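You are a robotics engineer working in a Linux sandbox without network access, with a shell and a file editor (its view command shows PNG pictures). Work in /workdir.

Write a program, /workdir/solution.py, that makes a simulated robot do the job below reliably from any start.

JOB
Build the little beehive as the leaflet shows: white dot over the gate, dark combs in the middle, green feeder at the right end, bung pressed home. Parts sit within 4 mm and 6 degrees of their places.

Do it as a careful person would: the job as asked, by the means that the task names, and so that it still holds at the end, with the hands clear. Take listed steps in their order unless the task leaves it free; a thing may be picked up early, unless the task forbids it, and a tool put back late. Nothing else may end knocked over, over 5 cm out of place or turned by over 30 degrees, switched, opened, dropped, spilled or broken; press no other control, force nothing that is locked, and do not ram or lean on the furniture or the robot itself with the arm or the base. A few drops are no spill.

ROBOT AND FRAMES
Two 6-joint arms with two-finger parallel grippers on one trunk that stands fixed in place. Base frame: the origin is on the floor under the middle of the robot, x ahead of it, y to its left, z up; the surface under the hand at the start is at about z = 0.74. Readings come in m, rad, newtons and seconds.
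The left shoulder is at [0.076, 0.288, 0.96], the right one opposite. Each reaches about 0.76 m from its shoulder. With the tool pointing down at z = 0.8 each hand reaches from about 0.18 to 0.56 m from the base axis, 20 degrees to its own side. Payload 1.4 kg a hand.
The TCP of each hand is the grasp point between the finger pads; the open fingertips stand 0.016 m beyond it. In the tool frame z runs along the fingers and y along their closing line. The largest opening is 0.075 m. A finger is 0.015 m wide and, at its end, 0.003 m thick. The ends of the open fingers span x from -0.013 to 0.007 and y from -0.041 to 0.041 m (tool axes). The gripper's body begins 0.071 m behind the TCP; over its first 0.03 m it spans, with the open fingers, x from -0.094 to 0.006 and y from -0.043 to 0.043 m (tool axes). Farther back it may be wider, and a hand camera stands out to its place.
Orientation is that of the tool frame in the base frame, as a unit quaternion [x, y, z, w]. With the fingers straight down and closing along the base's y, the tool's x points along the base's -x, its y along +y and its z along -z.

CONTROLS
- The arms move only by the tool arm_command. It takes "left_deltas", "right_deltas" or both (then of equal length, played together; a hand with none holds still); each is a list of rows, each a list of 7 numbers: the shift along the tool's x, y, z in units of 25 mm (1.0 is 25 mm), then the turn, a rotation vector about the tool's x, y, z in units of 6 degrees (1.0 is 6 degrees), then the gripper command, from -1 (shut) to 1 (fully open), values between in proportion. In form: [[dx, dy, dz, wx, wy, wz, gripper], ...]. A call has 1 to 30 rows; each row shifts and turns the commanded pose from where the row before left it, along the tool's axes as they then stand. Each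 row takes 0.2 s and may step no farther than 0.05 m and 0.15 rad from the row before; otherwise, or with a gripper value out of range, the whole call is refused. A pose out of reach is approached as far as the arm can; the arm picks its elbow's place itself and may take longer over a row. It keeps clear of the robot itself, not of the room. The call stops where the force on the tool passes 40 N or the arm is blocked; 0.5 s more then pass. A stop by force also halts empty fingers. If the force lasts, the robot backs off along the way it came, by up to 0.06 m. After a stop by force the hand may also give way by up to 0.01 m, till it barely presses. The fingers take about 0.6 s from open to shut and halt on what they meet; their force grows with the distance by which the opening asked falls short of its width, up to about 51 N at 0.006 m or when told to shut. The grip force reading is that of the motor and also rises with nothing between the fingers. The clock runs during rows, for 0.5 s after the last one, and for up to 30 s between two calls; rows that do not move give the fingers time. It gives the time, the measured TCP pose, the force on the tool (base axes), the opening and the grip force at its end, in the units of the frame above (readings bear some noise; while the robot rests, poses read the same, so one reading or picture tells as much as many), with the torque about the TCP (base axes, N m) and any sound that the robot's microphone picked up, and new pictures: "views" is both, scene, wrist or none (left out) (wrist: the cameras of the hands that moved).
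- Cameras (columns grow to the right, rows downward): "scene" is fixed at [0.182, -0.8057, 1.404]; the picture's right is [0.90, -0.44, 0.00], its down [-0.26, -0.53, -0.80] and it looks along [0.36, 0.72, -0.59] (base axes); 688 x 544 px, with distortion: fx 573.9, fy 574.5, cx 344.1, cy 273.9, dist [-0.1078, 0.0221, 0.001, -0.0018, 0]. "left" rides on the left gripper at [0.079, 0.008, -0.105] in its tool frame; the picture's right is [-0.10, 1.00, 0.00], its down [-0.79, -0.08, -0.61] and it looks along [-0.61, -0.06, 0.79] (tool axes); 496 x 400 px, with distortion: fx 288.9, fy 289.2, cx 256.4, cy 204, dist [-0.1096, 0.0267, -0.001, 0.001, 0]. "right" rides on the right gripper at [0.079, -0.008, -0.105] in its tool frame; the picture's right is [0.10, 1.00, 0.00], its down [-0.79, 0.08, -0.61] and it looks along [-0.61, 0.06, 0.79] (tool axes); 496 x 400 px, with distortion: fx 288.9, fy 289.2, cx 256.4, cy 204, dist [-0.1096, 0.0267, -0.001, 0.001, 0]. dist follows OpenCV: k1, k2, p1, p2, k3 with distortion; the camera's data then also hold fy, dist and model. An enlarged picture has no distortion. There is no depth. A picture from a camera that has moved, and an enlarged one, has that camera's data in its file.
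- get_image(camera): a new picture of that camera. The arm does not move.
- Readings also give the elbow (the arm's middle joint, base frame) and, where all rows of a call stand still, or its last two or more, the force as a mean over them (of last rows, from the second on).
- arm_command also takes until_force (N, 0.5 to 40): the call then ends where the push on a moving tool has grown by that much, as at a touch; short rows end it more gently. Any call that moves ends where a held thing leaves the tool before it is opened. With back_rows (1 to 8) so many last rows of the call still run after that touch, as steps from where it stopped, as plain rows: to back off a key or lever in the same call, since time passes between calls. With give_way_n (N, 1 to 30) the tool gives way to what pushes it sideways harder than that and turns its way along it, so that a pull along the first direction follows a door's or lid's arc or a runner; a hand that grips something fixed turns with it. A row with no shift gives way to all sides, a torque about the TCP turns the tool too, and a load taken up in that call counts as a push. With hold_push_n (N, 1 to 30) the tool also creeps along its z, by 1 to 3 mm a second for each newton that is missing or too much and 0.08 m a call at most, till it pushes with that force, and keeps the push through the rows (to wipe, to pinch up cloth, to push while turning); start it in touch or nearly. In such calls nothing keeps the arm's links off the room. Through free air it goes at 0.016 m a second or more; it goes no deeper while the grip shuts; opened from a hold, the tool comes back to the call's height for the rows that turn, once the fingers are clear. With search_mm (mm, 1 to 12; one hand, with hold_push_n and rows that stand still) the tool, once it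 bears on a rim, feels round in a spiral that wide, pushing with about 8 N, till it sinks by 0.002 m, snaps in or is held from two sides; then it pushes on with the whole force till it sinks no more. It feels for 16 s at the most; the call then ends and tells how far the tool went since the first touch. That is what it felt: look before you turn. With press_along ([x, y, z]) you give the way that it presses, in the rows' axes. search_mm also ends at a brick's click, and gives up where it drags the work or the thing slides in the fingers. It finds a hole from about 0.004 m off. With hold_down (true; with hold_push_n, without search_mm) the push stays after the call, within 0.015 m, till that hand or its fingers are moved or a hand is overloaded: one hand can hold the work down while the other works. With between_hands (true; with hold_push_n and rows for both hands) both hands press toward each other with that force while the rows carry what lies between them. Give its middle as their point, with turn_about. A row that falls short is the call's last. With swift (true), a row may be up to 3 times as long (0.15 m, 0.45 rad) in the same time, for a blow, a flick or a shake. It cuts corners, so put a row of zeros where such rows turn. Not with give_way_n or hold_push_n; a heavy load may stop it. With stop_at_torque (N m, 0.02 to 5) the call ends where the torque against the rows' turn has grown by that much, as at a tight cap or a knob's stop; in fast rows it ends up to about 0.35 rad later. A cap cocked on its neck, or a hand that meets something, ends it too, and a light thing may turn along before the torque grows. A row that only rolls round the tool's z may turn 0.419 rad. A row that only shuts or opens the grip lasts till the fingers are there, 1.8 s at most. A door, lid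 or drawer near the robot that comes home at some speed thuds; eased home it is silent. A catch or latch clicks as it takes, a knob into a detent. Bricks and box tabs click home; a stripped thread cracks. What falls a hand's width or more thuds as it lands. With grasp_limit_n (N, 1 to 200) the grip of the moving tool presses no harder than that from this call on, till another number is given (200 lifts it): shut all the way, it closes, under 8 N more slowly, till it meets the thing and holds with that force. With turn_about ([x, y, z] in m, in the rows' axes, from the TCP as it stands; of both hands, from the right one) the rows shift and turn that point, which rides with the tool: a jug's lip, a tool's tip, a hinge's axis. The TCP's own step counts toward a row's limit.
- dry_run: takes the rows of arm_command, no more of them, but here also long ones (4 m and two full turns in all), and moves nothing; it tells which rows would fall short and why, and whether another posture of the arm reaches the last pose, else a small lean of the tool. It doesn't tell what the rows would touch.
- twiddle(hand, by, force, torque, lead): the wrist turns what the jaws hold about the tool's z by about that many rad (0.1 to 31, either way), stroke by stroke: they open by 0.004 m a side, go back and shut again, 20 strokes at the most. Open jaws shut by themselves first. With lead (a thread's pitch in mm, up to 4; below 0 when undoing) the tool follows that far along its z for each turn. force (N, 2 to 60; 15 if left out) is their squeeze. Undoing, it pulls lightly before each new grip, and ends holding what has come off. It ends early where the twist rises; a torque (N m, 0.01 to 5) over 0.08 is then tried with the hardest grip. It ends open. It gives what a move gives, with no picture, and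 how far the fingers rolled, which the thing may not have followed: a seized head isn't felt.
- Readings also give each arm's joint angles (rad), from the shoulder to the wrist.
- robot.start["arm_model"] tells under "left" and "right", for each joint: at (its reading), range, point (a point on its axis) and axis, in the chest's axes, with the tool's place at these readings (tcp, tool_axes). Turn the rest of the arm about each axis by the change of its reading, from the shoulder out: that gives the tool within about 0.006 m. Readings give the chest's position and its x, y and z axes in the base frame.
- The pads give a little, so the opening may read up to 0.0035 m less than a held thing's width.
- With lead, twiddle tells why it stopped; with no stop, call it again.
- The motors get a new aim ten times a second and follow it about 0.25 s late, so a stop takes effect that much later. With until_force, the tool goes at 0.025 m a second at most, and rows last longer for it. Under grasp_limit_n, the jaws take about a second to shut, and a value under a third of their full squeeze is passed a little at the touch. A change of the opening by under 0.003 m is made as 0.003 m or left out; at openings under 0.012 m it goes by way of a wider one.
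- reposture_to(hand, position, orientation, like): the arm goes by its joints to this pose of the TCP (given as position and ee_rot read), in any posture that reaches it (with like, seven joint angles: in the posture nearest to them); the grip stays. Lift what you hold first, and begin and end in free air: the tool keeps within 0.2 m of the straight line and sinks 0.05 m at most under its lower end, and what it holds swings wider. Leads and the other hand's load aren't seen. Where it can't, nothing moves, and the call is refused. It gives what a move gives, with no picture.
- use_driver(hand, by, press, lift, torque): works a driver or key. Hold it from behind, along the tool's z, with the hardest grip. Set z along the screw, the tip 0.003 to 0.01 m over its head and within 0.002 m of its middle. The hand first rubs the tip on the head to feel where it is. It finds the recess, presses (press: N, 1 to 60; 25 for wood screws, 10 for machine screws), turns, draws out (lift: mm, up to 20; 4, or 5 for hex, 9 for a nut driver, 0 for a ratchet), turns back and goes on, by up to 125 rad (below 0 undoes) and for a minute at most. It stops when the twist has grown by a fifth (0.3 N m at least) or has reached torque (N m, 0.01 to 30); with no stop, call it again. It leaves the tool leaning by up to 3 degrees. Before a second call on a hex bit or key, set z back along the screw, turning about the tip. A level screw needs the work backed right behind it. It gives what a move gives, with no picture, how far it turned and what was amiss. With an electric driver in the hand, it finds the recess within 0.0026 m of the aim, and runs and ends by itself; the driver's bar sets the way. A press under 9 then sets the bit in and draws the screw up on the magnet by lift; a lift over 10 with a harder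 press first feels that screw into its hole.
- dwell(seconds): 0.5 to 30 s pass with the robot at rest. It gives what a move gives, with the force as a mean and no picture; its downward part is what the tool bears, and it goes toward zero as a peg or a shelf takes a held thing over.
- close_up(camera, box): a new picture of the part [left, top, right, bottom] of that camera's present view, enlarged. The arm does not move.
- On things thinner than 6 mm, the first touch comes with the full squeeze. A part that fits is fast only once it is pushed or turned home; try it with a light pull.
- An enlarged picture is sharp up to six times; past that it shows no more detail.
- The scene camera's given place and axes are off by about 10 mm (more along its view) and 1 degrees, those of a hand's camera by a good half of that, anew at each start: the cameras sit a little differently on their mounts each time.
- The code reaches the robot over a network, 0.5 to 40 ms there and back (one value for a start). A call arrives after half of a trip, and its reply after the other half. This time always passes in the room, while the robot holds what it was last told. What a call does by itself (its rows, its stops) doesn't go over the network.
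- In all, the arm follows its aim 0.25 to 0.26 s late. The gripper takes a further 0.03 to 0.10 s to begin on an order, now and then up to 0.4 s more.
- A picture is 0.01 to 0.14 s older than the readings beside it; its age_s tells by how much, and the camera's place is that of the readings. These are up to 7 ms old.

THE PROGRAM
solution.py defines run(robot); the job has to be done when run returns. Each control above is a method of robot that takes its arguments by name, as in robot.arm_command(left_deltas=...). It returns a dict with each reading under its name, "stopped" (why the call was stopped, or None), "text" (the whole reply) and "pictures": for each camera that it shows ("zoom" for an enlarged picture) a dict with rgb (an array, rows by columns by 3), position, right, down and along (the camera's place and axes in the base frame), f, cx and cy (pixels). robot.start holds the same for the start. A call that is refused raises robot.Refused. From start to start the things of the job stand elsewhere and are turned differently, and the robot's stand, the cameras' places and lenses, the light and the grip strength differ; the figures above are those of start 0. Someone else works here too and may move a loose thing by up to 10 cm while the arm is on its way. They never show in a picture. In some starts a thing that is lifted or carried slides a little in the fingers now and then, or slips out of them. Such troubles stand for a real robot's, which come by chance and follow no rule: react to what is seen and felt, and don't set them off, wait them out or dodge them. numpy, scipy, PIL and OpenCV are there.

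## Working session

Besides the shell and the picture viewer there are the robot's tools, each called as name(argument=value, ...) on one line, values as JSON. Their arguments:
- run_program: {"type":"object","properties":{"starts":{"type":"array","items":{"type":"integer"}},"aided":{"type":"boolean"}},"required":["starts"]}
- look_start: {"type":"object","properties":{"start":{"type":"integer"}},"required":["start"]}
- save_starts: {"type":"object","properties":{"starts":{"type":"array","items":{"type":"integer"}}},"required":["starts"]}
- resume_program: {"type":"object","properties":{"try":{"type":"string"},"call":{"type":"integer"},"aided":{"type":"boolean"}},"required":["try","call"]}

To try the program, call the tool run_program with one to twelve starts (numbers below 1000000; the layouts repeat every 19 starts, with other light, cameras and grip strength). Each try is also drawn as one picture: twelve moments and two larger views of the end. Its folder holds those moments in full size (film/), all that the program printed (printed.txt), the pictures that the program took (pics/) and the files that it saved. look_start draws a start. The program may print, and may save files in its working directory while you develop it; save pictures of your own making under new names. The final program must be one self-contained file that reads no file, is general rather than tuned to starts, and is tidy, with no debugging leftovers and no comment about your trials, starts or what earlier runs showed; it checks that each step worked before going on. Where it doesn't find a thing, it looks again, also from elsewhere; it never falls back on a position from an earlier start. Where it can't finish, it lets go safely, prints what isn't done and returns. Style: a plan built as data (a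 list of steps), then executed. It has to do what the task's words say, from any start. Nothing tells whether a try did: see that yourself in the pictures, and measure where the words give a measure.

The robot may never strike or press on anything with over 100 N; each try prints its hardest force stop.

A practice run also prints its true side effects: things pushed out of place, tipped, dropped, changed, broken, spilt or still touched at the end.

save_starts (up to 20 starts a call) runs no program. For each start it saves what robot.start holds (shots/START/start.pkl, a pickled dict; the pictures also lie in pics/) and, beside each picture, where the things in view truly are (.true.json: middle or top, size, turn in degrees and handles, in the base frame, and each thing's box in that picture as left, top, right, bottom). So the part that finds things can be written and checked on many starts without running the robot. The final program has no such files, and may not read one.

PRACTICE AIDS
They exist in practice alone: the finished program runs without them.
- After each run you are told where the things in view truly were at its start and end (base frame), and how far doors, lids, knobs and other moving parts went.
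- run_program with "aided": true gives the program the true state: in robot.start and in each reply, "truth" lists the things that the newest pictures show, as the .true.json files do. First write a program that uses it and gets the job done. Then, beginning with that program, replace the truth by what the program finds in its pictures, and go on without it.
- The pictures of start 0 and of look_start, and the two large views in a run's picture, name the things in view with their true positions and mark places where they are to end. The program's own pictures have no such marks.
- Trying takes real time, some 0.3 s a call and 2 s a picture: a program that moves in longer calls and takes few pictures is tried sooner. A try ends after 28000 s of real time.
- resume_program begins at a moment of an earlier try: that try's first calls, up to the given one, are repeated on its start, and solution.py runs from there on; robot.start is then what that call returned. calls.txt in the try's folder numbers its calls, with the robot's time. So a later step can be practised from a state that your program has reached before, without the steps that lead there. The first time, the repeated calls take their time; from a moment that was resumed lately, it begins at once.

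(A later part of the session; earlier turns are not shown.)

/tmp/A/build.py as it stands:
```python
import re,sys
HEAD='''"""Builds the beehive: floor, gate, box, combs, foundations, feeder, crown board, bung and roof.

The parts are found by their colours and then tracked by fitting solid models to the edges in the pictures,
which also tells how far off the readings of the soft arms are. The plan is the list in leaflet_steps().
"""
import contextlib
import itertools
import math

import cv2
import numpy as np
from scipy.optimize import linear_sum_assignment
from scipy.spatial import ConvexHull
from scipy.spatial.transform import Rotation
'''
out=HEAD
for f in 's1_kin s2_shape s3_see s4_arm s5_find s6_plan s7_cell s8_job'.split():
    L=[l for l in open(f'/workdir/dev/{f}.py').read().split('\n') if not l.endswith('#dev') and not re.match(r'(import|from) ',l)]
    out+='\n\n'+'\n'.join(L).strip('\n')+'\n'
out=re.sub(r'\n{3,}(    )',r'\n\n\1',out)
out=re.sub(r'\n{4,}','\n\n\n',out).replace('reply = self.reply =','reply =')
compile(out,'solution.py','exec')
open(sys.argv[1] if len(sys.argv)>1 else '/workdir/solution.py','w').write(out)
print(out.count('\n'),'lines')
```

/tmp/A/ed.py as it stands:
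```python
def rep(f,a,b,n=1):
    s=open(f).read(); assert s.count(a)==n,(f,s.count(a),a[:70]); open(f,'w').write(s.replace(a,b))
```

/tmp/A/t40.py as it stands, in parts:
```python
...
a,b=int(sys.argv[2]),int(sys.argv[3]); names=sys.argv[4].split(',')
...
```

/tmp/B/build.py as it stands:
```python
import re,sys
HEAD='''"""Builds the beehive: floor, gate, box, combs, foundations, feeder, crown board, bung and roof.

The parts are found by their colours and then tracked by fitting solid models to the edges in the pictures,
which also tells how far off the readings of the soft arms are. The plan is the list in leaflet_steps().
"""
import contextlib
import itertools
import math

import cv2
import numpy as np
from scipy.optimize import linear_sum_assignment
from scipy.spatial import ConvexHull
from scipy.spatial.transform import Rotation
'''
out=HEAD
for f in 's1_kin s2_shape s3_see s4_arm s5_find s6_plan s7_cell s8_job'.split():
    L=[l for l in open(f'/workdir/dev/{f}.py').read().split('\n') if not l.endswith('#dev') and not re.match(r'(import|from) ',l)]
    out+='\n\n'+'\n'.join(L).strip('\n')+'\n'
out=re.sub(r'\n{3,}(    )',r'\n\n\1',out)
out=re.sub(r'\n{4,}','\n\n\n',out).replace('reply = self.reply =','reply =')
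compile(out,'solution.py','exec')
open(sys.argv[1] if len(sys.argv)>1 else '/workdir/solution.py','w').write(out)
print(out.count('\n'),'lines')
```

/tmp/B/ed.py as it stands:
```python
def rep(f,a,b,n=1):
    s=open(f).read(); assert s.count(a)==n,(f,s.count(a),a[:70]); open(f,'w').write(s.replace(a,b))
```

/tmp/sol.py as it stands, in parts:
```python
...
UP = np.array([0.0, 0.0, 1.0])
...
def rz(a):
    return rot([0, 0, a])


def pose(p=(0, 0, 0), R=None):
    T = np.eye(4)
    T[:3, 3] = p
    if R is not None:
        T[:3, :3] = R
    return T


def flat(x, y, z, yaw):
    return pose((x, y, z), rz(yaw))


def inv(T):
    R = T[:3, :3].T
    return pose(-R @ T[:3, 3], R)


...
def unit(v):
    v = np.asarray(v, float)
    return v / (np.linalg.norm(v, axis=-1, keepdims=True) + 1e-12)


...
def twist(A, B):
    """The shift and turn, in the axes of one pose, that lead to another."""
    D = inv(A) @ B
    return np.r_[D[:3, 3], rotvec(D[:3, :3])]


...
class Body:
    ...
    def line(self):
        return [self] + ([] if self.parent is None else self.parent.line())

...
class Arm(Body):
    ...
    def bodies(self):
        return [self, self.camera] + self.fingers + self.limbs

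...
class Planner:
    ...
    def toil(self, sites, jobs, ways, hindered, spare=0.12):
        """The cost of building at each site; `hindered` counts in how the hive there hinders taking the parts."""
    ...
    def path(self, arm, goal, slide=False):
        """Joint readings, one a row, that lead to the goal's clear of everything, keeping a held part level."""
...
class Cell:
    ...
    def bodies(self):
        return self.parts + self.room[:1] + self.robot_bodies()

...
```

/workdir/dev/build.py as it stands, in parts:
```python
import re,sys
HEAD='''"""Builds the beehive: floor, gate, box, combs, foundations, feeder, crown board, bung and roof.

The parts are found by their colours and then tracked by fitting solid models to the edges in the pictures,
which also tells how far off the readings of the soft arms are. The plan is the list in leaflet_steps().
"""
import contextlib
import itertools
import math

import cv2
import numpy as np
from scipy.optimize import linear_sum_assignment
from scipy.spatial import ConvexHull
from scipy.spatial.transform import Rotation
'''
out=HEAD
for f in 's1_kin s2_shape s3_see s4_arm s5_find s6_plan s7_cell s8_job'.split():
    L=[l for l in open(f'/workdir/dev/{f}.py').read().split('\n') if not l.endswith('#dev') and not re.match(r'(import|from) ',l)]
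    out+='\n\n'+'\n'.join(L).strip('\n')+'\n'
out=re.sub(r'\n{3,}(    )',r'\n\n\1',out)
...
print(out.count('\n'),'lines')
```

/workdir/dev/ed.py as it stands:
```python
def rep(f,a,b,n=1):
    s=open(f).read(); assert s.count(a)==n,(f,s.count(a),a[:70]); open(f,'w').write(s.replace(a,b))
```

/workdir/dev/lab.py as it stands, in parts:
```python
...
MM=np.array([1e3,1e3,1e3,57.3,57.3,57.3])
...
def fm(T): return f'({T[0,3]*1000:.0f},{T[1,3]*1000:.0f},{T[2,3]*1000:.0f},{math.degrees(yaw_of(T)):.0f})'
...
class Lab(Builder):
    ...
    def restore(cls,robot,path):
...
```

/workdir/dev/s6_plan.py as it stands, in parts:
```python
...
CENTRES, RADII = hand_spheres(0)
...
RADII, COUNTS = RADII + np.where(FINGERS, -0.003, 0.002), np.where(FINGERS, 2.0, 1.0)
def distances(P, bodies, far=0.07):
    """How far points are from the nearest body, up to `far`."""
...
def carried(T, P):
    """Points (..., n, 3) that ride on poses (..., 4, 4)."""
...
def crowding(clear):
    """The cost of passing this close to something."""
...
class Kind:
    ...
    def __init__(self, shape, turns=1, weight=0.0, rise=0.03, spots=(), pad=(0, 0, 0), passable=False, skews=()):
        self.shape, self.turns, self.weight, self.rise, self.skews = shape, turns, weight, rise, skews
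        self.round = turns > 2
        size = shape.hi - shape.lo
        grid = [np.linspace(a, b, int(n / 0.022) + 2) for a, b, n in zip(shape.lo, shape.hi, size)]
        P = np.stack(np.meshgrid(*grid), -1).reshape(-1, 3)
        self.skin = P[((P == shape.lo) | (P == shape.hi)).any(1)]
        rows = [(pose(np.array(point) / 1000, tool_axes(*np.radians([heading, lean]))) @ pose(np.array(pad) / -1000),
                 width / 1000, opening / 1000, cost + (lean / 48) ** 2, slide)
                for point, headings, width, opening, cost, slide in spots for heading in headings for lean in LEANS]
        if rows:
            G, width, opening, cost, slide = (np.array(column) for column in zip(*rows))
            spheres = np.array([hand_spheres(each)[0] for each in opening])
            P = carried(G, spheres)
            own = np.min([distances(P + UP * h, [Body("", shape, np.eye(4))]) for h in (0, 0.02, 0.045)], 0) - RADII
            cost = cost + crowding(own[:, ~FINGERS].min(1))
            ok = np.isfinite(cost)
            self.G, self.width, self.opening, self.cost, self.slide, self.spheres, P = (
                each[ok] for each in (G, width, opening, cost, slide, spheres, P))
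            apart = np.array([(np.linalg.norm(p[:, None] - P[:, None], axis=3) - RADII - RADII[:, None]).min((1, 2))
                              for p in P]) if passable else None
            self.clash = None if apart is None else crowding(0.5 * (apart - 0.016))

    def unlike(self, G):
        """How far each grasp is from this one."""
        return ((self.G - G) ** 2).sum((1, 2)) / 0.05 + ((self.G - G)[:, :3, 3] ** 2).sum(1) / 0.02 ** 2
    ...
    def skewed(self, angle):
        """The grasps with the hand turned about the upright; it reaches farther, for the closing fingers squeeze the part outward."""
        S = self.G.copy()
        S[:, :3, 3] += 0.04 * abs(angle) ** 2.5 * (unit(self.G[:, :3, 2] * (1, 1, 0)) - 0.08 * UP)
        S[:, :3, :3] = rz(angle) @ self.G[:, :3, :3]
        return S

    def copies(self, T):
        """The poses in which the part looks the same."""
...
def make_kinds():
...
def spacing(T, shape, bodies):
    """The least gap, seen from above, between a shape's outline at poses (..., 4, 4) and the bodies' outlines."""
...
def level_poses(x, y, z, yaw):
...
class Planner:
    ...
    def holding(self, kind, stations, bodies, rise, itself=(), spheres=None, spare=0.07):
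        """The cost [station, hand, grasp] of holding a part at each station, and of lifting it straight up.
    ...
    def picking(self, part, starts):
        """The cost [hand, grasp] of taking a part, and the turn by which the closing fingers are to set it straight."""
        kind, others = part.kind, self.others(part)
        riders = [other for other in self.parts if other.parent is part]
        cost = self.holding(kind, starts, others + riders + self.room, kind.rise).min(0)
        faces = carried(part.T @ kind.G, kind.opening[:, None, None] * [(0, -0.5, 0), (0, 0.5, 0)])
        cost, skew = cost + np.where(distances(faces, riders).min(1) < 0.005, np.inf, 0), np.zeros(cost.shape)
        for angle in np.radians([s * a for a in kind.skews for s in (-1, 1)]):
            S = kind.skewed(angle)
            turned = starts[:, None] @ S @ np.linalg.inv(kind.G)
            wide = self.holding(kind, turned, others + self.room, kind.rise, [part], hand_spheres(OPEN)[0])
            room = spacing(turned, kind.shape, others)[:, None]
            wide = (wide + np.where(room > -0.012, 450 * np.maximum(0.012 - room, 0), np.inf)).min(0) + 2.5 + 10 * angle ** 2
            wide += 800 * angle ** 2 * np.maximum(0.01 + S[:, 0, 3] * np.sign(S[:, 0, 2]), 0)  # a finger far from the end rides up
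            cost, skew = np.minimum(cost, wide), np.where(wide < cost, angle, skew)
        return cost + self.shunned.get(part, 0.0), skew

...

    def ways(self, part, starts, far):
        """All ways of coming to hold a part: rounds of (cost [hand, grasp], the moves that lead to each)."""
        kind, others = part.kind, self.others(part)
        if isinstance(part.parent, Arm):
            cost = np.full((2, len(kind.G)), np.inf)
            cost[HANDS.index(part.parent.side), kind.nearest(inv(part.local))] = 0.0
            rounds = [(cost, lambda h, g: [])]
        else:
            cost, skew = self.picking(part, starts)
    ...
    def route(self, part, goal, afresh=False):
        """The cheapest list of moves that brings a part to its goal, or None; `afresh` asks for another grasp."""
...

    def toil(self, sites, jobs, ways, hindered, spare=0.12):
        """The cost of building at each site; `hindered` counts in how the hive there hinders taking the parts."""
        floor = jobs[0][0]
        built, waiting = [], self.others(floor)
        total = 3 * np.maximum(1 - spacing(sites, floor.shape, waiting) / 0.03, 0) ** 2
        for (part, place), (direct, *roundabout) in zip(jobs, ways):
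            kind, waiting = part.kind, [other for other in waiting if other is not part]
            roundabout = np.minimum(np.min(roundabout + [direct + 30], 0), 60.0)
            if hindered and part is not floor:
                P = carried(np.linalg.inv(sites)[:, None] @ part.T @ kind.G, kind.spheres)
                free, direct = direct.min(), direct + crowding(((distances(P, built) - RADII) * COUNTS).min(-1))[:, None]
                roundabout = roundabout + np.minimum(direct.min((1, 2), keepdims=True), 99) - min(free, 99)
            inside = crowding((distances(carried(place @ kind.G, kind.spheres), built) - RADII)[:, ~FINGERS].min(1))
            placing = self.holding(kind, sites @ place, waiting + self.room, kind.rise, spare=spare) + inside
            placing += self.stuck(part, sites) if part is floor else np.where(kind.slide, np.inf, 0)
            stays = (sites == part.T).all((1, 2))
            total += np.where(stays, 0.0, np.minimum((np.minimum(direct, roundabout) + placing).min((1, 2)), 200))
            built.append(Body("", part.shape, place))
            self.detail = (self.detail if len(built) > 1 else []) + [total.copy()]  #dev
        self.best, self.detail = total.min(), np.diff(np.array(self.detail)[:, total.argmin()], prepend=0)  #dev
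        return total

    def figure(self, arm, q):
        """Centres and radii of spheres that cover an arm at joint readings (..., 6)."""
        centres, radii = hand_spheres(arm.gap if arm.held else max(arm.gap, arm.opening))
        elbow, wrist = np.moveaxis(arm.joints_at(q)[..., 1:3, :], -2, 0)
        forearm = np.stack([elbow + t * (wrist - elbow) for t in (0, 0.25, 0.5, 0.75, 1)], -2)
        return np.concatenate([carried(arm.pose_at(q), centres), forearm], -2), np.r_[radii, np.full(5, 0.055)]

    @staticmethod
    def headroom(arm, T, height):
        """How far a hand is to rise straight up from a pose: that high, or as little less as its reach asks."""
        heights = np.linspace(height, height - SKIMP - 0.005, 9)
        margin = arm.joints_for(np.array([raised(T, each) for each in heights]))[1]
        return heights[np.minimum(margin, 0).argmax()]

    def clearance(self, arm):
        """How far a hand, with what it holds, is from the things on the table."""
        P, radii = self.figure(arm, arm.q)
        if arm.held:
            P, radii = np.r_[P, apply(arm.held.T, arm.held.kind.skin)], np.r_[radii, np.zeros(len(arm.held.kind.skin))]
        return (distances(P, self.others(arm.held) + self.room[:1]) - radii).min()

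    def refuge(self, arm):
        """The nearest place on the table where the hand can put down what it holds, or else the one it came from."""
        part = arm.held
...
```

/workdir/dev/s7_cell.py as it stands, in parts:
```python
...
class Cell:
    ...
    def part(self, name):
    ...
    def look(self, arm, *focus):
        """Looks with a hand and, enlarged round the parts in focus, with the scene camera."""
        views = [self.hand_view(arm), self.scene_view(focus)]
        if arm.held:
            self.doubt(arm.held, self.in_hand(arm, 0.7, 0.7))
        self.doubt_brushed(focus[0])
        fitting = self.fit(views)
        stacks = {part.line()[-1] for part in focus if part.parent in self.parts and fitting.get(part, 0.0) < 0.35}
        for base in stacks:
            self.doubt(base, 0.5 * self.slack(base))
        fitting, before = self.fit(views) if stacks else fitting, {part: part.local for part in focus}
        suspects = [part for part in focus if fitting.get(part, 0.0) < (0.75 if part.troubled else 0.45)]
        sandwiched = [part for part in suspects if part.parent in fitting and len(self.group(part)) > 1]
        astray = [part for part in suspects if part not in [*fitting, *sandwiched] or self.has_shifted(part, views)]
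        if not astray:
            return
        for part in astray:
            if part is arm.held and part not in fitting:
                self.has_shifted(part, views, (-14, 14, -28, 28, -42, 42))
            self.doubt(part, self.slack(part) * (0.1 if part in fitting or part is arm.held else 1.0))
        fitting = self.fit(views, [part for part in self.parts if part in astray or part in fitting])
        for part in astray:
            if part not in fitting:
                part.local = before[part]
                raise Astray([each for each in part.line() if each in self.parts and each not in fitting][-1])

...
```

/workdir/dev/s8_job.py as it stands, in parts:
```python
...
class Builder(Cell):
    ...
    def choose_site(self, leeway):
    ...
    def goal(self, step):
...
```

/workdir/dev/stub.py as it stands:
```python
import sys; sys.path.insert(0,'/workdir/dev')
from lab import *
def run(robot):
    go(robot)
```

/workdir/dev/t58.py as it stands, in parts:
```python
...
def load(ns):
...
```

```bash
cd /workdir/dev; export OMP_NUM_THREADS=1 OPENBLAS_NUM_THREADS=1; cp -r /workdir/dev /workdir/dev_bak13; grep -n "\.ways(\|picking(" s*.py; cat > t66.py <<'E'
import sys,glob,pickle; sys.path.insert(0,'/workdir/dev')
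from lab import *
for f in sorted(glob.glob('/workdir/runs/057_start5037/state*.pkl'),key=lambda f:int(f.split('state')[-1][:-4])):
    d=pickle.load(open(f,'rb')); P={p.name:p for p in d['parts']+d['lost']}; b=P['box']
    if b.parent is P['floor']: print(f.split('state')[-1],twist(pose((0,.0173,.0177)),b.local)*MM,np.sqrt(np.diag(d['belief'].P)[d['belief'].slots[b]])*MM,fm(P['floor'].T),fm(b.T))
E
python3 t66.py; grep -a "box" ../runs/057_start5037/log.txt | awk -F'[][ ]' '$2>110' | cut -c1-170 | tail -22; cat t40.py | head -40
```

```text
s6_plan.py:232:    def picking(self, part, starts):
s6_plan.py:275:            cost, skew = self.picking(part, starts)
s6_plan.py:317:            rounds = self.ways(part, part.T[None], far)
s6_plan.py:334:        ways = [[cost for cost, _ in self.ways(part, part.kind.copies(part.T), not part.kind.round)] for part, _ in jobs]
s8_job.py:287:        cost = self.planner.picking(part, part.T[None])[0]
112.pkl [ 0.3 -1.2 -0.1  0.   0.1 -0.1] [0.5 0.2 0.3 0.1 0.1 0.1] (528,10,741,-98) (544,7,758,-98)
129.pkl [ 0.3 -1.2 -0.2 -0.   0.1 -0.1] [0.4 0.2 0.2 0.1 0.1 0.1] (529,10,741,-98) (545,8,758,-98)
176.pkl [ 0.3 -0.9 -0.5 -0.   0.1 -0.1] [0.3 0.1 0.2 0.  0.  0.1] (524,9,740,-99) (540,6,758,-99)
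211.pkl [ 0.3 -0.8 -0.5 -0.1  0.   0. ] [0.2 0.1 0.2 0.  0.  0. ] (524,9,741,-99) (540,6,758,-99)
259.pkl [ 0.3 -0.8 -0.5 -0.1  0.   0. ] [0.2 0.1 0.2 0.  0.  0. ] (523,10,741,-99) (540,7,758,-99)
298.pkl [ 0.2 -0.8 -0.5 -0.1  0.   0. ] [0.2 0.1 0.2 0.  0.  0. ] (523,10,741,-99) (540,7,758,-99)
329.pkl [-0.1 -0.8 -0.6 -0.1 -0.  -0. ] [0.2 0.1 0.2 0.  0.  0. ] (523,10,741,-99) (540,7,758,-99)
367.pkl [-0.1 -0.8 -0.6 -0.2 -0.  -0. ] [0.2 0.1 0.2 0.  0.  0. ] (523,9,741,-99) (540,7,758,-99)
398.pkl [ 0.1 -0.9 -0.5 -0.2 -0.  -0. ] [0.2 0.1 0.1 0.  0.  0. ] (523,10,740,-99) (539,7,758,-99)
437.pkl [ 0.1 -0.9 -0.5 -0.2 -0.  -0. ] [0.1 0.  0.1 0.  0.  0. ] (523,9,740,-99) (539,7,758,-99)
464.pkl [ 0.1 -0.9 -0.4 -0.2 -0.  -0. ] [0.1 0.  0.1 0.  0.  0. ] (523,9,741,-99) (539,6,758,-99)
476.pkl [ 0.1 -0.9 -0.5 -0.2 -0.  -0. ] [0.1 0.  0.1 0.  0.  0. ] (524,9,741,-99) (540,7,758,-99)
[111 271s 532]   o47  left[ 3.   0.   0.6 -0.   0.3  0.4] box[ 0.3 -1.2 -2.3 -0.3  0.2 -0.2] 
[334 698s 1060]   o137 box:0.4/63/0.4 
[390 806s 1204]   o159 box:0.7/128/0.3 cro:0.9/250/0.9 
[496 1028s 1527]   o208 box:0.4/56/0.4 roo:0.8/185/0.6 flo:0.3/84/0.3 cro:0.2/77/0.1 righ[-3.   0.  -1.3  0.2 -0.4 -0.5] BAD floor crown board
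[496 1028s 1527]   o210 box:0.4/56/0.4 roo:0.8/185/0.6 righ[-3.   0.  -1.3  0.2 -0.4 -0.5] 
[496 1028s 1527] best of box [3.3] 81 [-0.2  0.1  0.1 -0.1 -0.3  1. ]
[496 1028s 1529] best of box [6.9 6.9 6.9 6.9 6.8 6.9 6.9] 182 [-9.5  0.8 -0.4  0.2  0.2  1.9]
[521 1077s 1607] END ['box']
from lab import *
import glob
run=glob.glob(f'/workdir/runs/{sys.argv[1]}*')[0] if (sys:=__import__('sys')) else 0
a,b=int(sys.argv[2]),int(sys.argv[3]); names=sys.argv[4].split(',')
st,log=pickle.load(open(run+'/log.pkl','rb'))
off=int(sys.argv[5]) if len(sys.argv)>5 else 0
for i,(n,k,r) in enumerate(log,1+off):
    if a<=i<=b:
        h='left' if 'left_deltas' in k else 'right'
        s=f"{i} {n[:7]} {len(k.get(h+'_deltas',[]))}"
        if n=='arm_command': s+=f" {h[0]} {np.array(r[h+'_position'])*1e3} F{np.array(r[h+'_wrist_force'])} gap {r[h+'_finger_gap']*1e3:.1f} {r['stopped'] or ''}"
        for t in r.get('truth') or []:
            if NM.get(t['name']) in names and (t['name'] not in('comb frame','foundation frame') or t['centre'][2]>.8 or len(sys.argv)>6): s+=f" | {NM[t['name']]} {np.array(t['centre'])*1e3} y{t['yaw']} t{t['tilt']}"
        print(s)
```

```bash
cd /workdir/dev; export OMP_NUM_THREADS=1 OPENBLAS_NUM_THREADS=1; python3 - <<'E'
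from ed import rep
f='s6_plan.py'
rep(f,'''            self.clash = None if apart is None else crowding(0.5 * (apart - 0.016))
''','''            self.clash = None if apart is None else crowding(0.5 * (apart - 0.016))
            self.twins = np.array([[(self.unlike(T @ G) + (self.slide != slide)).argmin() for G, slide in zip(self.G, self.slide)]
                                   for T in self.copies(np.eye(4))])  # each grasp as it is numbered with the part turned round
''')
rep(f,"def picking(self, part, starts):","def picking(self, part):")
rep(f,"cost = self.holding(kind, starts, others + riders + self.room, kind.rise).min(0)","cost = self.holding(kind, part.T[None], others + riders + self.room, kind.rise)[0]")
rep(f,"turned = starts[:, None] @ S @ np.linalg.inv(kind.G)","turned = (part.T @ S @ np.linalg.inv(kind.G))[None]")
rep(f,"np.inf)).min(0) + 2.5 + 10 * angle ** 2","np.inf))[0] + 2.5 + 10 * angle ** 2")
rep(f,"def ways(self, part, starts, far):","def ways(self, part, far):")
rep(f,"self.picking(part, starts)","self.picking(part)")
rep(f,"self.ways(part, part.T[None], far)","self.ways(part, far)")
rep(f,"self.ways(part, part.kind.copies(part.T), not part.kind.round)","self.ways(part, not part.kind.round)")
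rep(f,'''            stays = (sites == part.T).all((1, 2))
            total += np.where(stays, 0.0, np.minimum((np.minimum(direct, roundabout) + placing).min((1, 2)), 200))
''','''            taking, stays = np.minimum(direct, roundabout)[..., kind.twins].min(-2), (sites == part.T).all((1, 2))
            total += np.where(stays, 0.0, np.minimum((taking + placing).min((1, 2)), 200))
''')
rep('s8_job.py',"self.planner.picking(part, part.T[None])[0]","self.planner.picking(part)[0]")
rep('s7_cell.py','''        stacks = {part.line()[-1] for part in focus if part.parent in self.parts and fitting.get(part, 0.0) < 0.35}
''','''        stacks = {part.line()[-1] for part in focus
                  if part.parent in self.parts and fitting.get(part, 0.0) < (0.35 if part.parent in fitting else 0.45)}
''')
E
cat > t67.py <<'E'
# site choice on saved states, then route of every part with the hive built virtually
import sys,glob,os,pickle,time; sys.path.insert(0,sys.argv[1])
from lab import *
os.makedirs('/tmp/rp',exist_ok=True); os.chdir('/tmp/rp')
for d in sys.argv[3:]:
  for run in sorted(glob.glob('/workdir/runs/'+d+'*')):
    class R: Refused=ValueError; start={}
    f=min(glob.glob(run+'/state*.pkl'),key=lambda f:int(f.split('state')[-1][:-4]))
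    for seed in range(int(sys.argv[2])):
        c=Lab.restore(R,f); c.f=open('/dev/null','w'); c.planner.rng=np.random.default_rng(seed); t=time.process_time(); c.choose_site(0); t=time.process_time()-t
        o=f'{run[-4:]} {t:.0f}s {fm(c.site)} {c.planner.least_toil:.1f} |'; tot=0
        for s in c.steps:
            g=c.goal(s); r=c.planner.route(s.part,g); o+=f' {c.planner.last:.1f}' if r else ' NONE'; tot+=c.planner.last if r else 99
            s.part.parent=c.part(s.on) if s.on else None; s.part.T=g
        print(o,f'= {tot:.1f}',flush=True)
E
python3 - <<'E'
from s6_plan import *
for n,k in make_kinds().items():
    if hasattr(k,'G'): print(n,k.twins.shape,max(k.unlike(T@G).min() for T in k.copies(np.eye(4)) for G in k.G).round(4),(k.twins[0]==np.arange(len(k.G))).all())
E
(python3 t67.py /workdir/dev 4 057_start5031 > /tmp/a.txt &  cd ../dev_bak13; python3 /workdir/dev/t67.py /workdir/dev_bak13 4 057_start5031 > /tmp/b.txt; wait); cat /tmp/a.txt; echo old; cat /tmp/b.txt
```

```text
floor (1, 168) 0.0 True
gate (2, 42) 0.0 True
box (1, 164) 0.0 True
comb (2, 70) 0.0 True
foundation (2, 70) 0.0 True
feeder (2, 70) 0.0 True
crown board (2, 114) 0.0 True
bung (18, 126) 0.0 True
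roof (2, 110) 0.0 True
5031 36s (541,43,740,159) 26.6 | 0.3 0.3 3.9 1.2 0.9 2.1 1.3 0.8 0.6 0.5 1.0 12.9 = 25.6
5031 36s (537,37,740,160) 26.6 | 0.3 0.3 3.9 1.1 0.9 2.1 1.3 0.7 0.6 0.5 1.0 12.9 = 25.5
5031 35s (544,43,740,158) 26.6 | 0.3 0.3 3.9 1.2 0.9 2.1 1.3 0.8 0.6 0.5 1.0 12.9 = 25.8
5031 35s (538,41,740,159) 26.7 | 0.3 0.3 3.9 1.1 0.9 2.1 1.3 0.8 0.6 0.5 1.0 12.9 = 25.5
old
5031 37s (535,37,740,160) 27.8 | 0.3 0.3 3.9 1.1 0.9 2.1 1.3 0.7 0.6 0.5 1.0 12.9 = 25.4
5031 36s (539,38,740,159) 28.8 | 0.3 0.3 3.9 1.1 0.9 2.1 1.3 0.8 0.6 0.5 1.0 12.9 = 25.5
5031 36s (537,37,740,162) 28.9 | 0.3 0.3 3.9 1.2 0.9 2.2 1.4 0.7 0.6 0.5 1.1 12.9 = 26.0
5031 35s (536,40,740,161) 28.3 | 0.3 0.3 3.9 1.2 0.9 2.2 1.4 0.8 0.6 0.5 1.0 12.9 = 25.8
```

```bash
cd /workdir/dev; export OMP_NUM_THREADS=1 OPENBLAS_NUM_THREADS=1; cat > t68.py <<'E'
import sys,glob,os; sys.path.insert(0,'/workdir/dev')
from lab import *
os.chdir('/tmp/rp')
class R: Refused=ValueError; start={}
c=Lab.restore(R,'/workdir/runs/057_start5031/state30.pkl'); places={None:np.eye(4)}; jobs=[]
for s in c.steps: places[s.name]=places[s.on]@s.place; jobs.append((s.part,places[s.name]))
ways=[[x for x,_ in c.planner.ways(p,not p.kind.round)] for p,_ in jobs]
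for y in (.052,.06,.07,.08,.09): print(y,c.planner.toil(flat(.514,y,.74,math.radians(-91.4))[None],jobs,ways,True),c.planner.detail)
E
python3 t68.py; S="057_start503[02-9] 057_start504 045_start213[56] 049_start21[34][78901]"; (timeout 560 python3 t67.py /workdir/dev 1 $S > /tmp/a.txt &  cd ../dev_bak13; timeout 560 python3 /workdir/dev/t67.py /workdir/dev_bak13 1 $S > /tmp/b.txt; wait) > /dev/null 2>&1 &
sleep 520; paste -d'\n' /tmp/a.txt /tmp/b.txt
```

```text
0.052 [158.8] [  2.4   0.1   3.9   1.4   1.1   3.6   2.    0.9   0.7   0.5 129.3  12.9]
0.06 [35.3] [ 2.3  0.1  3.9  1.5  1.3  4.9  2.2  0.9  0.7  0.4  4.3 12.9]
0.07 [50.5] [18.3  0.1  3.9  1.9  1.3  5.4  2.5  1.   0.9  0.3  2.1 12.9]
0.08 [52.4] [18.9  0.1  3.9  1.9  1.3  6.4  3.2  1.1  0.9  0.3  1.7 12.9]
0.09 [58.4] [20.6  0.1  3.9  2.1  1.4 10.   4.3  1.3  0.9  0.3  0.8 12.9]
5030 36s (519,-2,740,-88) 18.8 | 0.1 0.1 3.7 0.9 0.7 1.9 1.3 0.6 0.6 0.5 0.5 13.7 = 24.5
5030 35s (512,30,740,-90) 21.4 | 0.1 0.1 2.1 1.2 0.9 3.8 2.1 0.7 0.6 0.5 0.5 6.7 = 19.4
5032 24s (645,21,740,-114) 94.8 | 0.6 11.2 21.8 10.1 4.3 10.2 10.0 2.3 2.3 1.4 1.7 16.9 = 92.8
5032 24s (648,23,740,-114) 95.3 | 0.6 11.1 21.8 10.1 4.3 10.3 10.1 2.3 2.4 1.5 1.7 17.2 = 93.4
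5033 26s (645,-21,740,-49) 62.3 | 13.8 1.3 2.0 1.8 2.1 1.5 1.5 2.2 2.7 5.9 1.4 24.6 = 61.0
5033 26s (641,-21,740,-46) 61.8 | 13.5 1.3 2.0 1.7 2.1 1.4 1.4 2.3 2.9 5.6 1.3 24.2 = 59.8
5034 29s (611,-66,740,150) 26.8 | 0.9 1.3 2.1 1.7 0.9 2.6 1.8 0.9 0.6 3.9 1.3 7.4 = 25.4
5034 28s (619,-48,740,150) 28.1 | 0.9 1.3 2.1 1.4 1.2 3.3 2.1 0.9 0.8 3.8 0.9 7.2 = 26.0
5035 29s (568,-24,740,-98) 29.8 | 0.5 0.4 3.4 1.5 1.3 4.3 2.5 1.0 1.0 1.6 0.9 9.6 = 27.9
5035 29s (568,-24,740,-98) 29.8 | 0.5 0.4 3.4 1.5 1.3 4.3 2.5 1.0 1.0 1.6 0.9 9.6 = 27.9
5036 39s (530,-48,740,-22) 19.0 | 0.4 0.3 1.2 0.9 1.1 0.6 0.6 1.4 3.5 0.9 0.9 8.8 = 20.4
5036 39s (528,-49,740,-22) 19.0 | 0.4 0.3 1.1 0.9 1.1 0.6 0.5 1.4 3.4 0.9 0.9 8.7 = 20.1
5037 35s (548,-7,740,162) 22.1 | 0.7 0.3 1.6 1.3 0.9 3.5 1.9 0.7 0.6 0.5 0.5 13.2 = 25.7
5037 36s (527,5,740,-99) 27.9 | 0.3 0.1 4.3 1.3 1.0 4.5 2.5 0.9 0.6 0.5 0.5 8.9 = 25.5
5038 30s (609,-31,740,129) 48.7 | 20.2 1.5 4.9 1.1 0.9 1.8 1.2 0.9 1.0 1.5 0.9 11.9 = 47.9
5038 31s (609,-31,740,129) 49.1 | 20.2 1.5 4.9 1.1 0.9 1.8 1.2 0.9 1.0 1.5 0.9 11.9 = 47.9
5039 34s (608,40,740,66) 51.6 | 2.2 6.9 3.9 5.6 2.8 1.5 2.5 1.7 5.6 0.9 0.9 15.1 = 49.4
5039 34s (608,40,740,66) 51.9 | 2.2 6.9 3.9 5.6 2.8 1.5 2.5 1.7 5.6 0.9 0.9 15.1 = 49.4
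5040 34s (579,6,740,-77) 29.8 | 0.3 0.5 3.7 1.5 1.3 2.5 1.8 1.3 1.2 1.2 1.3 12.0 = 28.6
5040 35s (579,6,740,-77) 29.8 | 0.3 0.5 3.7 1.5 1.3 2.5 1.8 1.3 1.2 1.2 1.3 12.0 = 28.6
5041 26s (610,17,740,-75) 39.4 | 0.4 0.6 2.0 2.2 1.5 3.8 2.9 1.5 1.4 1.6 1.3 21.4 = 40.6
5041 27s (610,17,740,-75) 39.4 | 0.4 0.6 2.0 2.2 1.5 3.8 2.9 1.5 1.4 1.6 1.3 21.4 = 40.6
2135 32s (560,195,740,-128) 29.8 | 0.1 0.1 3.4 10.0 0.5 4.1 1.8 0.5 1.1 0.3 0.5 8.3 = 30.7
2135 32s (536,172,740,-80) 28.6 | 0.1 0.1 3.9 6.7 0.5 4.1 1.8 0.6 1.1 0.3 0.4 8.2 = 27.8
2136 23s (616,-23,740,-43) 55.0 | 19.6 1.1 3.6 1.3 1.7 1.2 1.3 2.3 3.9 3.8 1.3 13.2 = 54.2
2136 24s (614,-22,740,-44) 54.6 | 19.6 1.1 3.6 1.3 1.7 1.2 1.3 2.2 3.4 3.8 1.3 13.2 = 53.5
```

```bash
cd /workdir/dev; export OMP_NUM_THREADS=1 OPENBLAS_NUM_THREADS=1; pkill -f t67.py; sed -n 1,57p s6_plan.py; grep -n "def carried" -A4 s*.py
```

```text
from s5_find import *  #dev

# ---------------------------------------------------------------- the parts, and how to hold them

LEANS = (12, 25, 35, 45, 54, 62, 70)
ROUND = range(0, 360, 20)
LIFT, SLIDE = False, True
TIP = (3, 0, 12)


def hand_spheres(opening):
    """Centres and radii of spheres that cover a hand."""
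    body = [(-44, 0, -120, 33), (-44, 0, -165, 36), (-44, 0, -225, 42), (10, 0, -114, 10), (35, 0, -114, 10), (60, 0, -114, 11)]
    body += [(x, y, z, 8) for x, z in ((85.5, -106.5), (88.5, -123.5), (78.5, -116.5), (95.5, -113.5)) for y in (-12, 12)]
    body += [(x, y, -78, 17) for x in (-82, -44, -7) for y in (-29, 0, 29)]
    finger = [(x, 14, -62, 9) for x in (-69, -46, -23, 0)] + [(x, 12, -46, 8) for x in (-53, -26, 1)]
    finger += [(-38, 8, -30, 6.5), (2, 8, -30, 6.5)]
    tip = [(-22, 3.3, -12, 3.3), (5, 3.3, -12, 3.3), (-13, 2.5, 0, 2.5), (5, 2.5, 0, 2.5), (-3.5, 1.5, 14, 1.5), (5.4, 1.5, 14, 1.5)]
    rows = np.array(body + [(x, s * (y + 500 * opening), z, r) for x, y, z, r in finger + tip for s in (-1, 1)]) / 1000
    return rows[:, :3], rows[:, 3]


CENTRES, RADII = hand_spheres(0)
FINGERS = CENTRES[:, 2] > -0.04
RADII, COUNTS = RADII + np.where(FINGERS, -0.003, 0.002), np.where(FINGERS, 2.0, 1.0)


def distances(P, bodies, far=0.07):
    """How far points are from the nearest body, up to `far`."""
    flat_P = P.reshape(-1, 3)
    d = np.full(len(flat_P), far)
    low = np.nonzero(flat_P[:, 2] < max([apply(b.T, b.shape.corners)[:, 2].max() for b in bodies] + [-9]) + far)[0]
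    x, y, z = flat_P[low].T.copy()
    for body in bodies:
        box = apply(body.T, body.shape.corners)
        (x0, y0, z0), (x1, y1, z1) = box.min(0) - far, box.max(0) + far
        near = low[(x > x0) & (x < x1) & (y > y0) & (y < y1) & (z > z0) & (z < z1)]
        for chunk in np.array_split(near, len(near) // 20000 + 1) if len(near) else ():
            d[chunk] = np.minimum(d[chunk], body.shape.depth(apply(inv(body.T), flat_P[chunk])))
    return d.reshape(P.shape[:-1])


def carried(T, P):
    """Points (..., n, 3) that ride on poses (..., 4, 4)."""
    return P @ np.swapaxes(T[..., :3, :3], -1, -2) + T[..., None, :3, 3]


def raised(T, height):
    T = T.copy()
    T[..., 2, 3] += height
    return T


def crowding(clear):
    """The cost of passing this close to something."""
    return np.where(clear < 0, np.inf, 2.5 * np.maximum(1 - clear / 0.014, 0) ** 2)

s6_plan.py:43:def carried(T, P):
s6_plan.py-44-    """Points (..., n, 3) that ride on poses (..., 4, 4)."""
s6_plan.py-45-    return P @ np.swapaxes(T[..., :3, :3], -1, -2) + T[..., None, :3, 3]
s6_plan.py-46-
s6_plan.py-47-
```

```bash
cd /workdir/dev; export OMP_NUM_THREADS=1 OPENBLAS_NUM_THREADS=1; python3 - <<'E'
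from ed import rep
f='s6_plan.py'
rep(f,'''        S = self.G.copy()
        S[:, :3, 3] += 0.04 * abs(angle) ** 2.5 * (unit(self.G[:, :3, 2] * (1, 1, 0)) - 0.08 * UP)
        S[:, :3, :3] = rz(angle) @ self.G[:, :3, :3]
        return S
''','''        S, farther = level_poses(0, 0, 0, angle) @ self.G, 0.04 * np.abs(angle)[..., None] ** 2.5
        S[..., :3, 3] = self.G[:, :3, 3] + farther * (unit(self.G[:, :3, 2] * (1, 1, 0)) - 0.08 * UP)
        return S
''')
rep(f,'''    return np.where(clear < 0, np.inf, 2.5 * np.maximum(1 - clear / 0.014, 0) ** 2)
''','''    return np.where(clear < 0, np.inf, 2.5 * np.maximum(1 - clear / 0.014, 0) ** 2)


def swinging(room):
    """The cost of swinging a part round on the table to where it is this close to something."""
    return np.where(room > -0.012, 450 * np.maximum(0.012 - room, 0), np.inf)
''')
rep(f,'''            room = spacing(turned, kind.shape, others)[:, None]
            wide = (wide + np.where(room > -0.012, 450 * np.maximum(0.012 - room, 0), np.inf))[0] + 2.5 + 10 * angle ** 2
''','''            wide = wide[0] + swinging(spacing(turned, kind.shape, others)) + 2.5 + 10 * angle ** 2
''')
rep(f,'''        ways = [[cost for cost, _ in self.ways(part, not part.kind.round)] for part, _ in jobs]
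''','''        ways = [[self.picking(part)[1]] + [cost for cost, _ in self.ways(part, not part.kind.round)] for part, _ in jobs]
''')
rep(f,"for (part, place), (direct, *roundabout) in zip(jobs, ways):","for (part, place), (skew, direct, *roundabout) in zip(jobs, ways):")
rep(f,'''                P = carried(np.linalg.inv(sites)[:, None] @ part.T @ kind.G, kind.spheres)
                free, direct = direct.min(), direct + crowding(((distances(P, built) - RADII) * COUNTS).min(-1))[:, None]
''','''                free, direct = direct.min(), direct + self.hindrance(kind, np.linalg.inv(sites) @ part.T, skew, built)
''')
rep(f,'''    def toil(self, sites,''','''    @staticmethod
    def hindrance(kind, stations, skew, bodies):
        """What these bodies add to the cost [station, hand, grasp] of taking a part."""
        T = stations[:, None, None] @ kind.skewed(skew)
        clear = ((distances(carried(T, kind.spheres), bodies) - RADII) * COUNTS).min(-1)
        room = spacing(T @ np.linalg.inv(kind.G), kind.shape, bodies[:1])
        return crowding(clear / (1 + kind.weight / 5)) + np.where(skew, swinging(room), 0)

    def toil(self, sites,''')
E
sed -i 's/ways=\[\[x for x,_ in c.planner.ways(p,not p.kind.round)\]/ways=[[c.planner.picking(p)[1]]+[x for x,_ in c.planner.ways(p,not p.kind.round)]/' t68.py; python3 t68.py; (timeout 540 python3 t67.py /workdir/dev 1 057_start503[0-9] > /tmp/a.txt & timeout 540 python3 t67.py /workdir/dev 1 057_start504 045_start213[56] 049_start213[789] 049_start214[01] > /tmp/b.txt; wait); cat /tmp/a.txt /tmp/b.txt
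```

```text
0.052 [158.8] [  2.4   0.1   3.9   1.4   1.1   3.6   2.    0.9   0.7   0.5 129.3  12.9]
0.06 [35.3] [ 2.3  0.1  3.9  1.5  1.3  4.9  2.2  0.9  0.7  0.4  4.3 12.9]
0.07 [50.5] [18.3  0.1  3.9  1.9  1.3  5.4  2.5  1.   0.9  0.3  2.2 12.9]
0.08 [52.5] [18.9  0.1  3.9  1.9  1.3  6.4  3.2  1.1  0.9  0.3  1.7 12.9]
0.09 [58.4] [20.6  0.1  3.9  2.1  1.4 10.   4.3  1.3  0.9  0.3  0.8 12.9]
5030 37s (507,16,740,-94) 20.1 | 0.1 0.1 2.4 1.1 0.9 3.7 2.0 0.6 0.5 0.5 0.5 6.4 = 18.7
5031 38s (541,41,740,158) 26.6 | 0.3 0.3 3.9 1.1 0.9 2.1 1.3 0.8 0.6 0.5 1.0 12.9 = 25.5
5032 28s (645,21,740,-114) 94.8 | 0.6 11.2 21.8 10.1 4.3 10.2 10.0 2.3 2.3 1.4 1.7 16.9 = 92.8
5033 29s (645,-21,740,-49) 62.3 | 13.8 1.3 2.0 1.8 2.1 1.5 1.5 2.2 2.7 5.9 1.4 24.6 = 61.0
5034 32s (610,-66,740,150) 26.2 | 0.9 1.3 2.1 1.7 0.9 2.5 1.7 0.9 0.6 3.9 1.3 7.4 = 25.2
5035 33s (568,-24,740,-98) 29.6 | 0.5 0.4 3.4 1.5 1.3 4.3 2.5 1.0 1.0 1.6 0.9 9.6 = 27.9
5036 41s (515,34,740,97) 19.8 | 2.0 1.8 1.5 0.9 0.9 0.6 0.6 1.3 1.9 0.5 0.5 6.8 = 19.3
5037 34s (559,29,740,159) 25.2 | 1.5 0.3 1.6 1.4 1.1 4.0 2.5 0.9 0.7 0.5 0.6 9.8 = 24.9
5038 31s (609,-31,740,129) 48.7 | 20.2 1.5 4.9 1.1 0.9 1.8 1.2 0.9 1.0 1.5 0.9 11.9 = 47.9
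5039 35s (608,40,740,66) 51.6 | 2.2 6.9 3.9 5.6 2.8 1.5 2.5 1.7 5.6 0.9 0.9 15.1 = 49.4
5040 37s (579,6,740,-77) 29.8 | 0.3 0.5 3.7 1.5 1.3 2.5 1.8 1.3 1.2 1.2 1.3 12.0 = 28.6
5041 30s (605,39,740,-77) 42.7 | 0.3 0.5 2.0 2.6 1.9 5.4 3.8 1.5 1.5 0.9 1.2 20.2 = 41.9
2135 33s (555,212,740,-74) 30.2 | 0.1 0.1 3.9 10.0 0.5 4.1 1.8 0.7 1.1 0.3 0.4 7.4 = 30.5
2136 27s (616,-23,740,-43) 55.0 | 19.6 1.1 3.6 1.3 1.7 1.2 1.3 2.3 3.9 3.8 1.3 13.2 = 54.2
2137 44s (532,17,740,156) 21.7 | 8.7 0.3 1.3 0.9 0.8 1.9 1.3 0.6 0.6 0.5 0.9 2.6 = 20.3
2138 38s (528,195,740,-115) 19.8 | 0.1 0.1 0.9 11.0 0.4 2.1 1.2 0.3 0.8 0.3 0.3 3.1 = 20.5
2139 36s (521,9,740,-90) 18.9 | 0.1 0.1 0.5 1.1 0.9 3.0 1.8 0.7 0.6 0.5 0.5 7.7 = 17.5
2140 24s (599,78,740,127) 30.2 | 1.5 1.4 2.3 1.5 1.4 1.7 1.4 1.5 1.5 0.8 0.9 13.0 = 28.9
2141 36s (536,-68,740,-106) 30.9 | 9.1 0.1 5.7 1.0 0.7 2.1 1.3 0.6 0.4 0.9 0.5 7.7 = 30.2
```

```bash
cd /workdir/dev; python3 build.py /tmp/sol.py; python3 /tmp/unused.py; cp /tmp/sol.py cand4.py; cp stub.py ../solution.py
```

```text
2602 lines
unused ['_']
undefined []
long []
```

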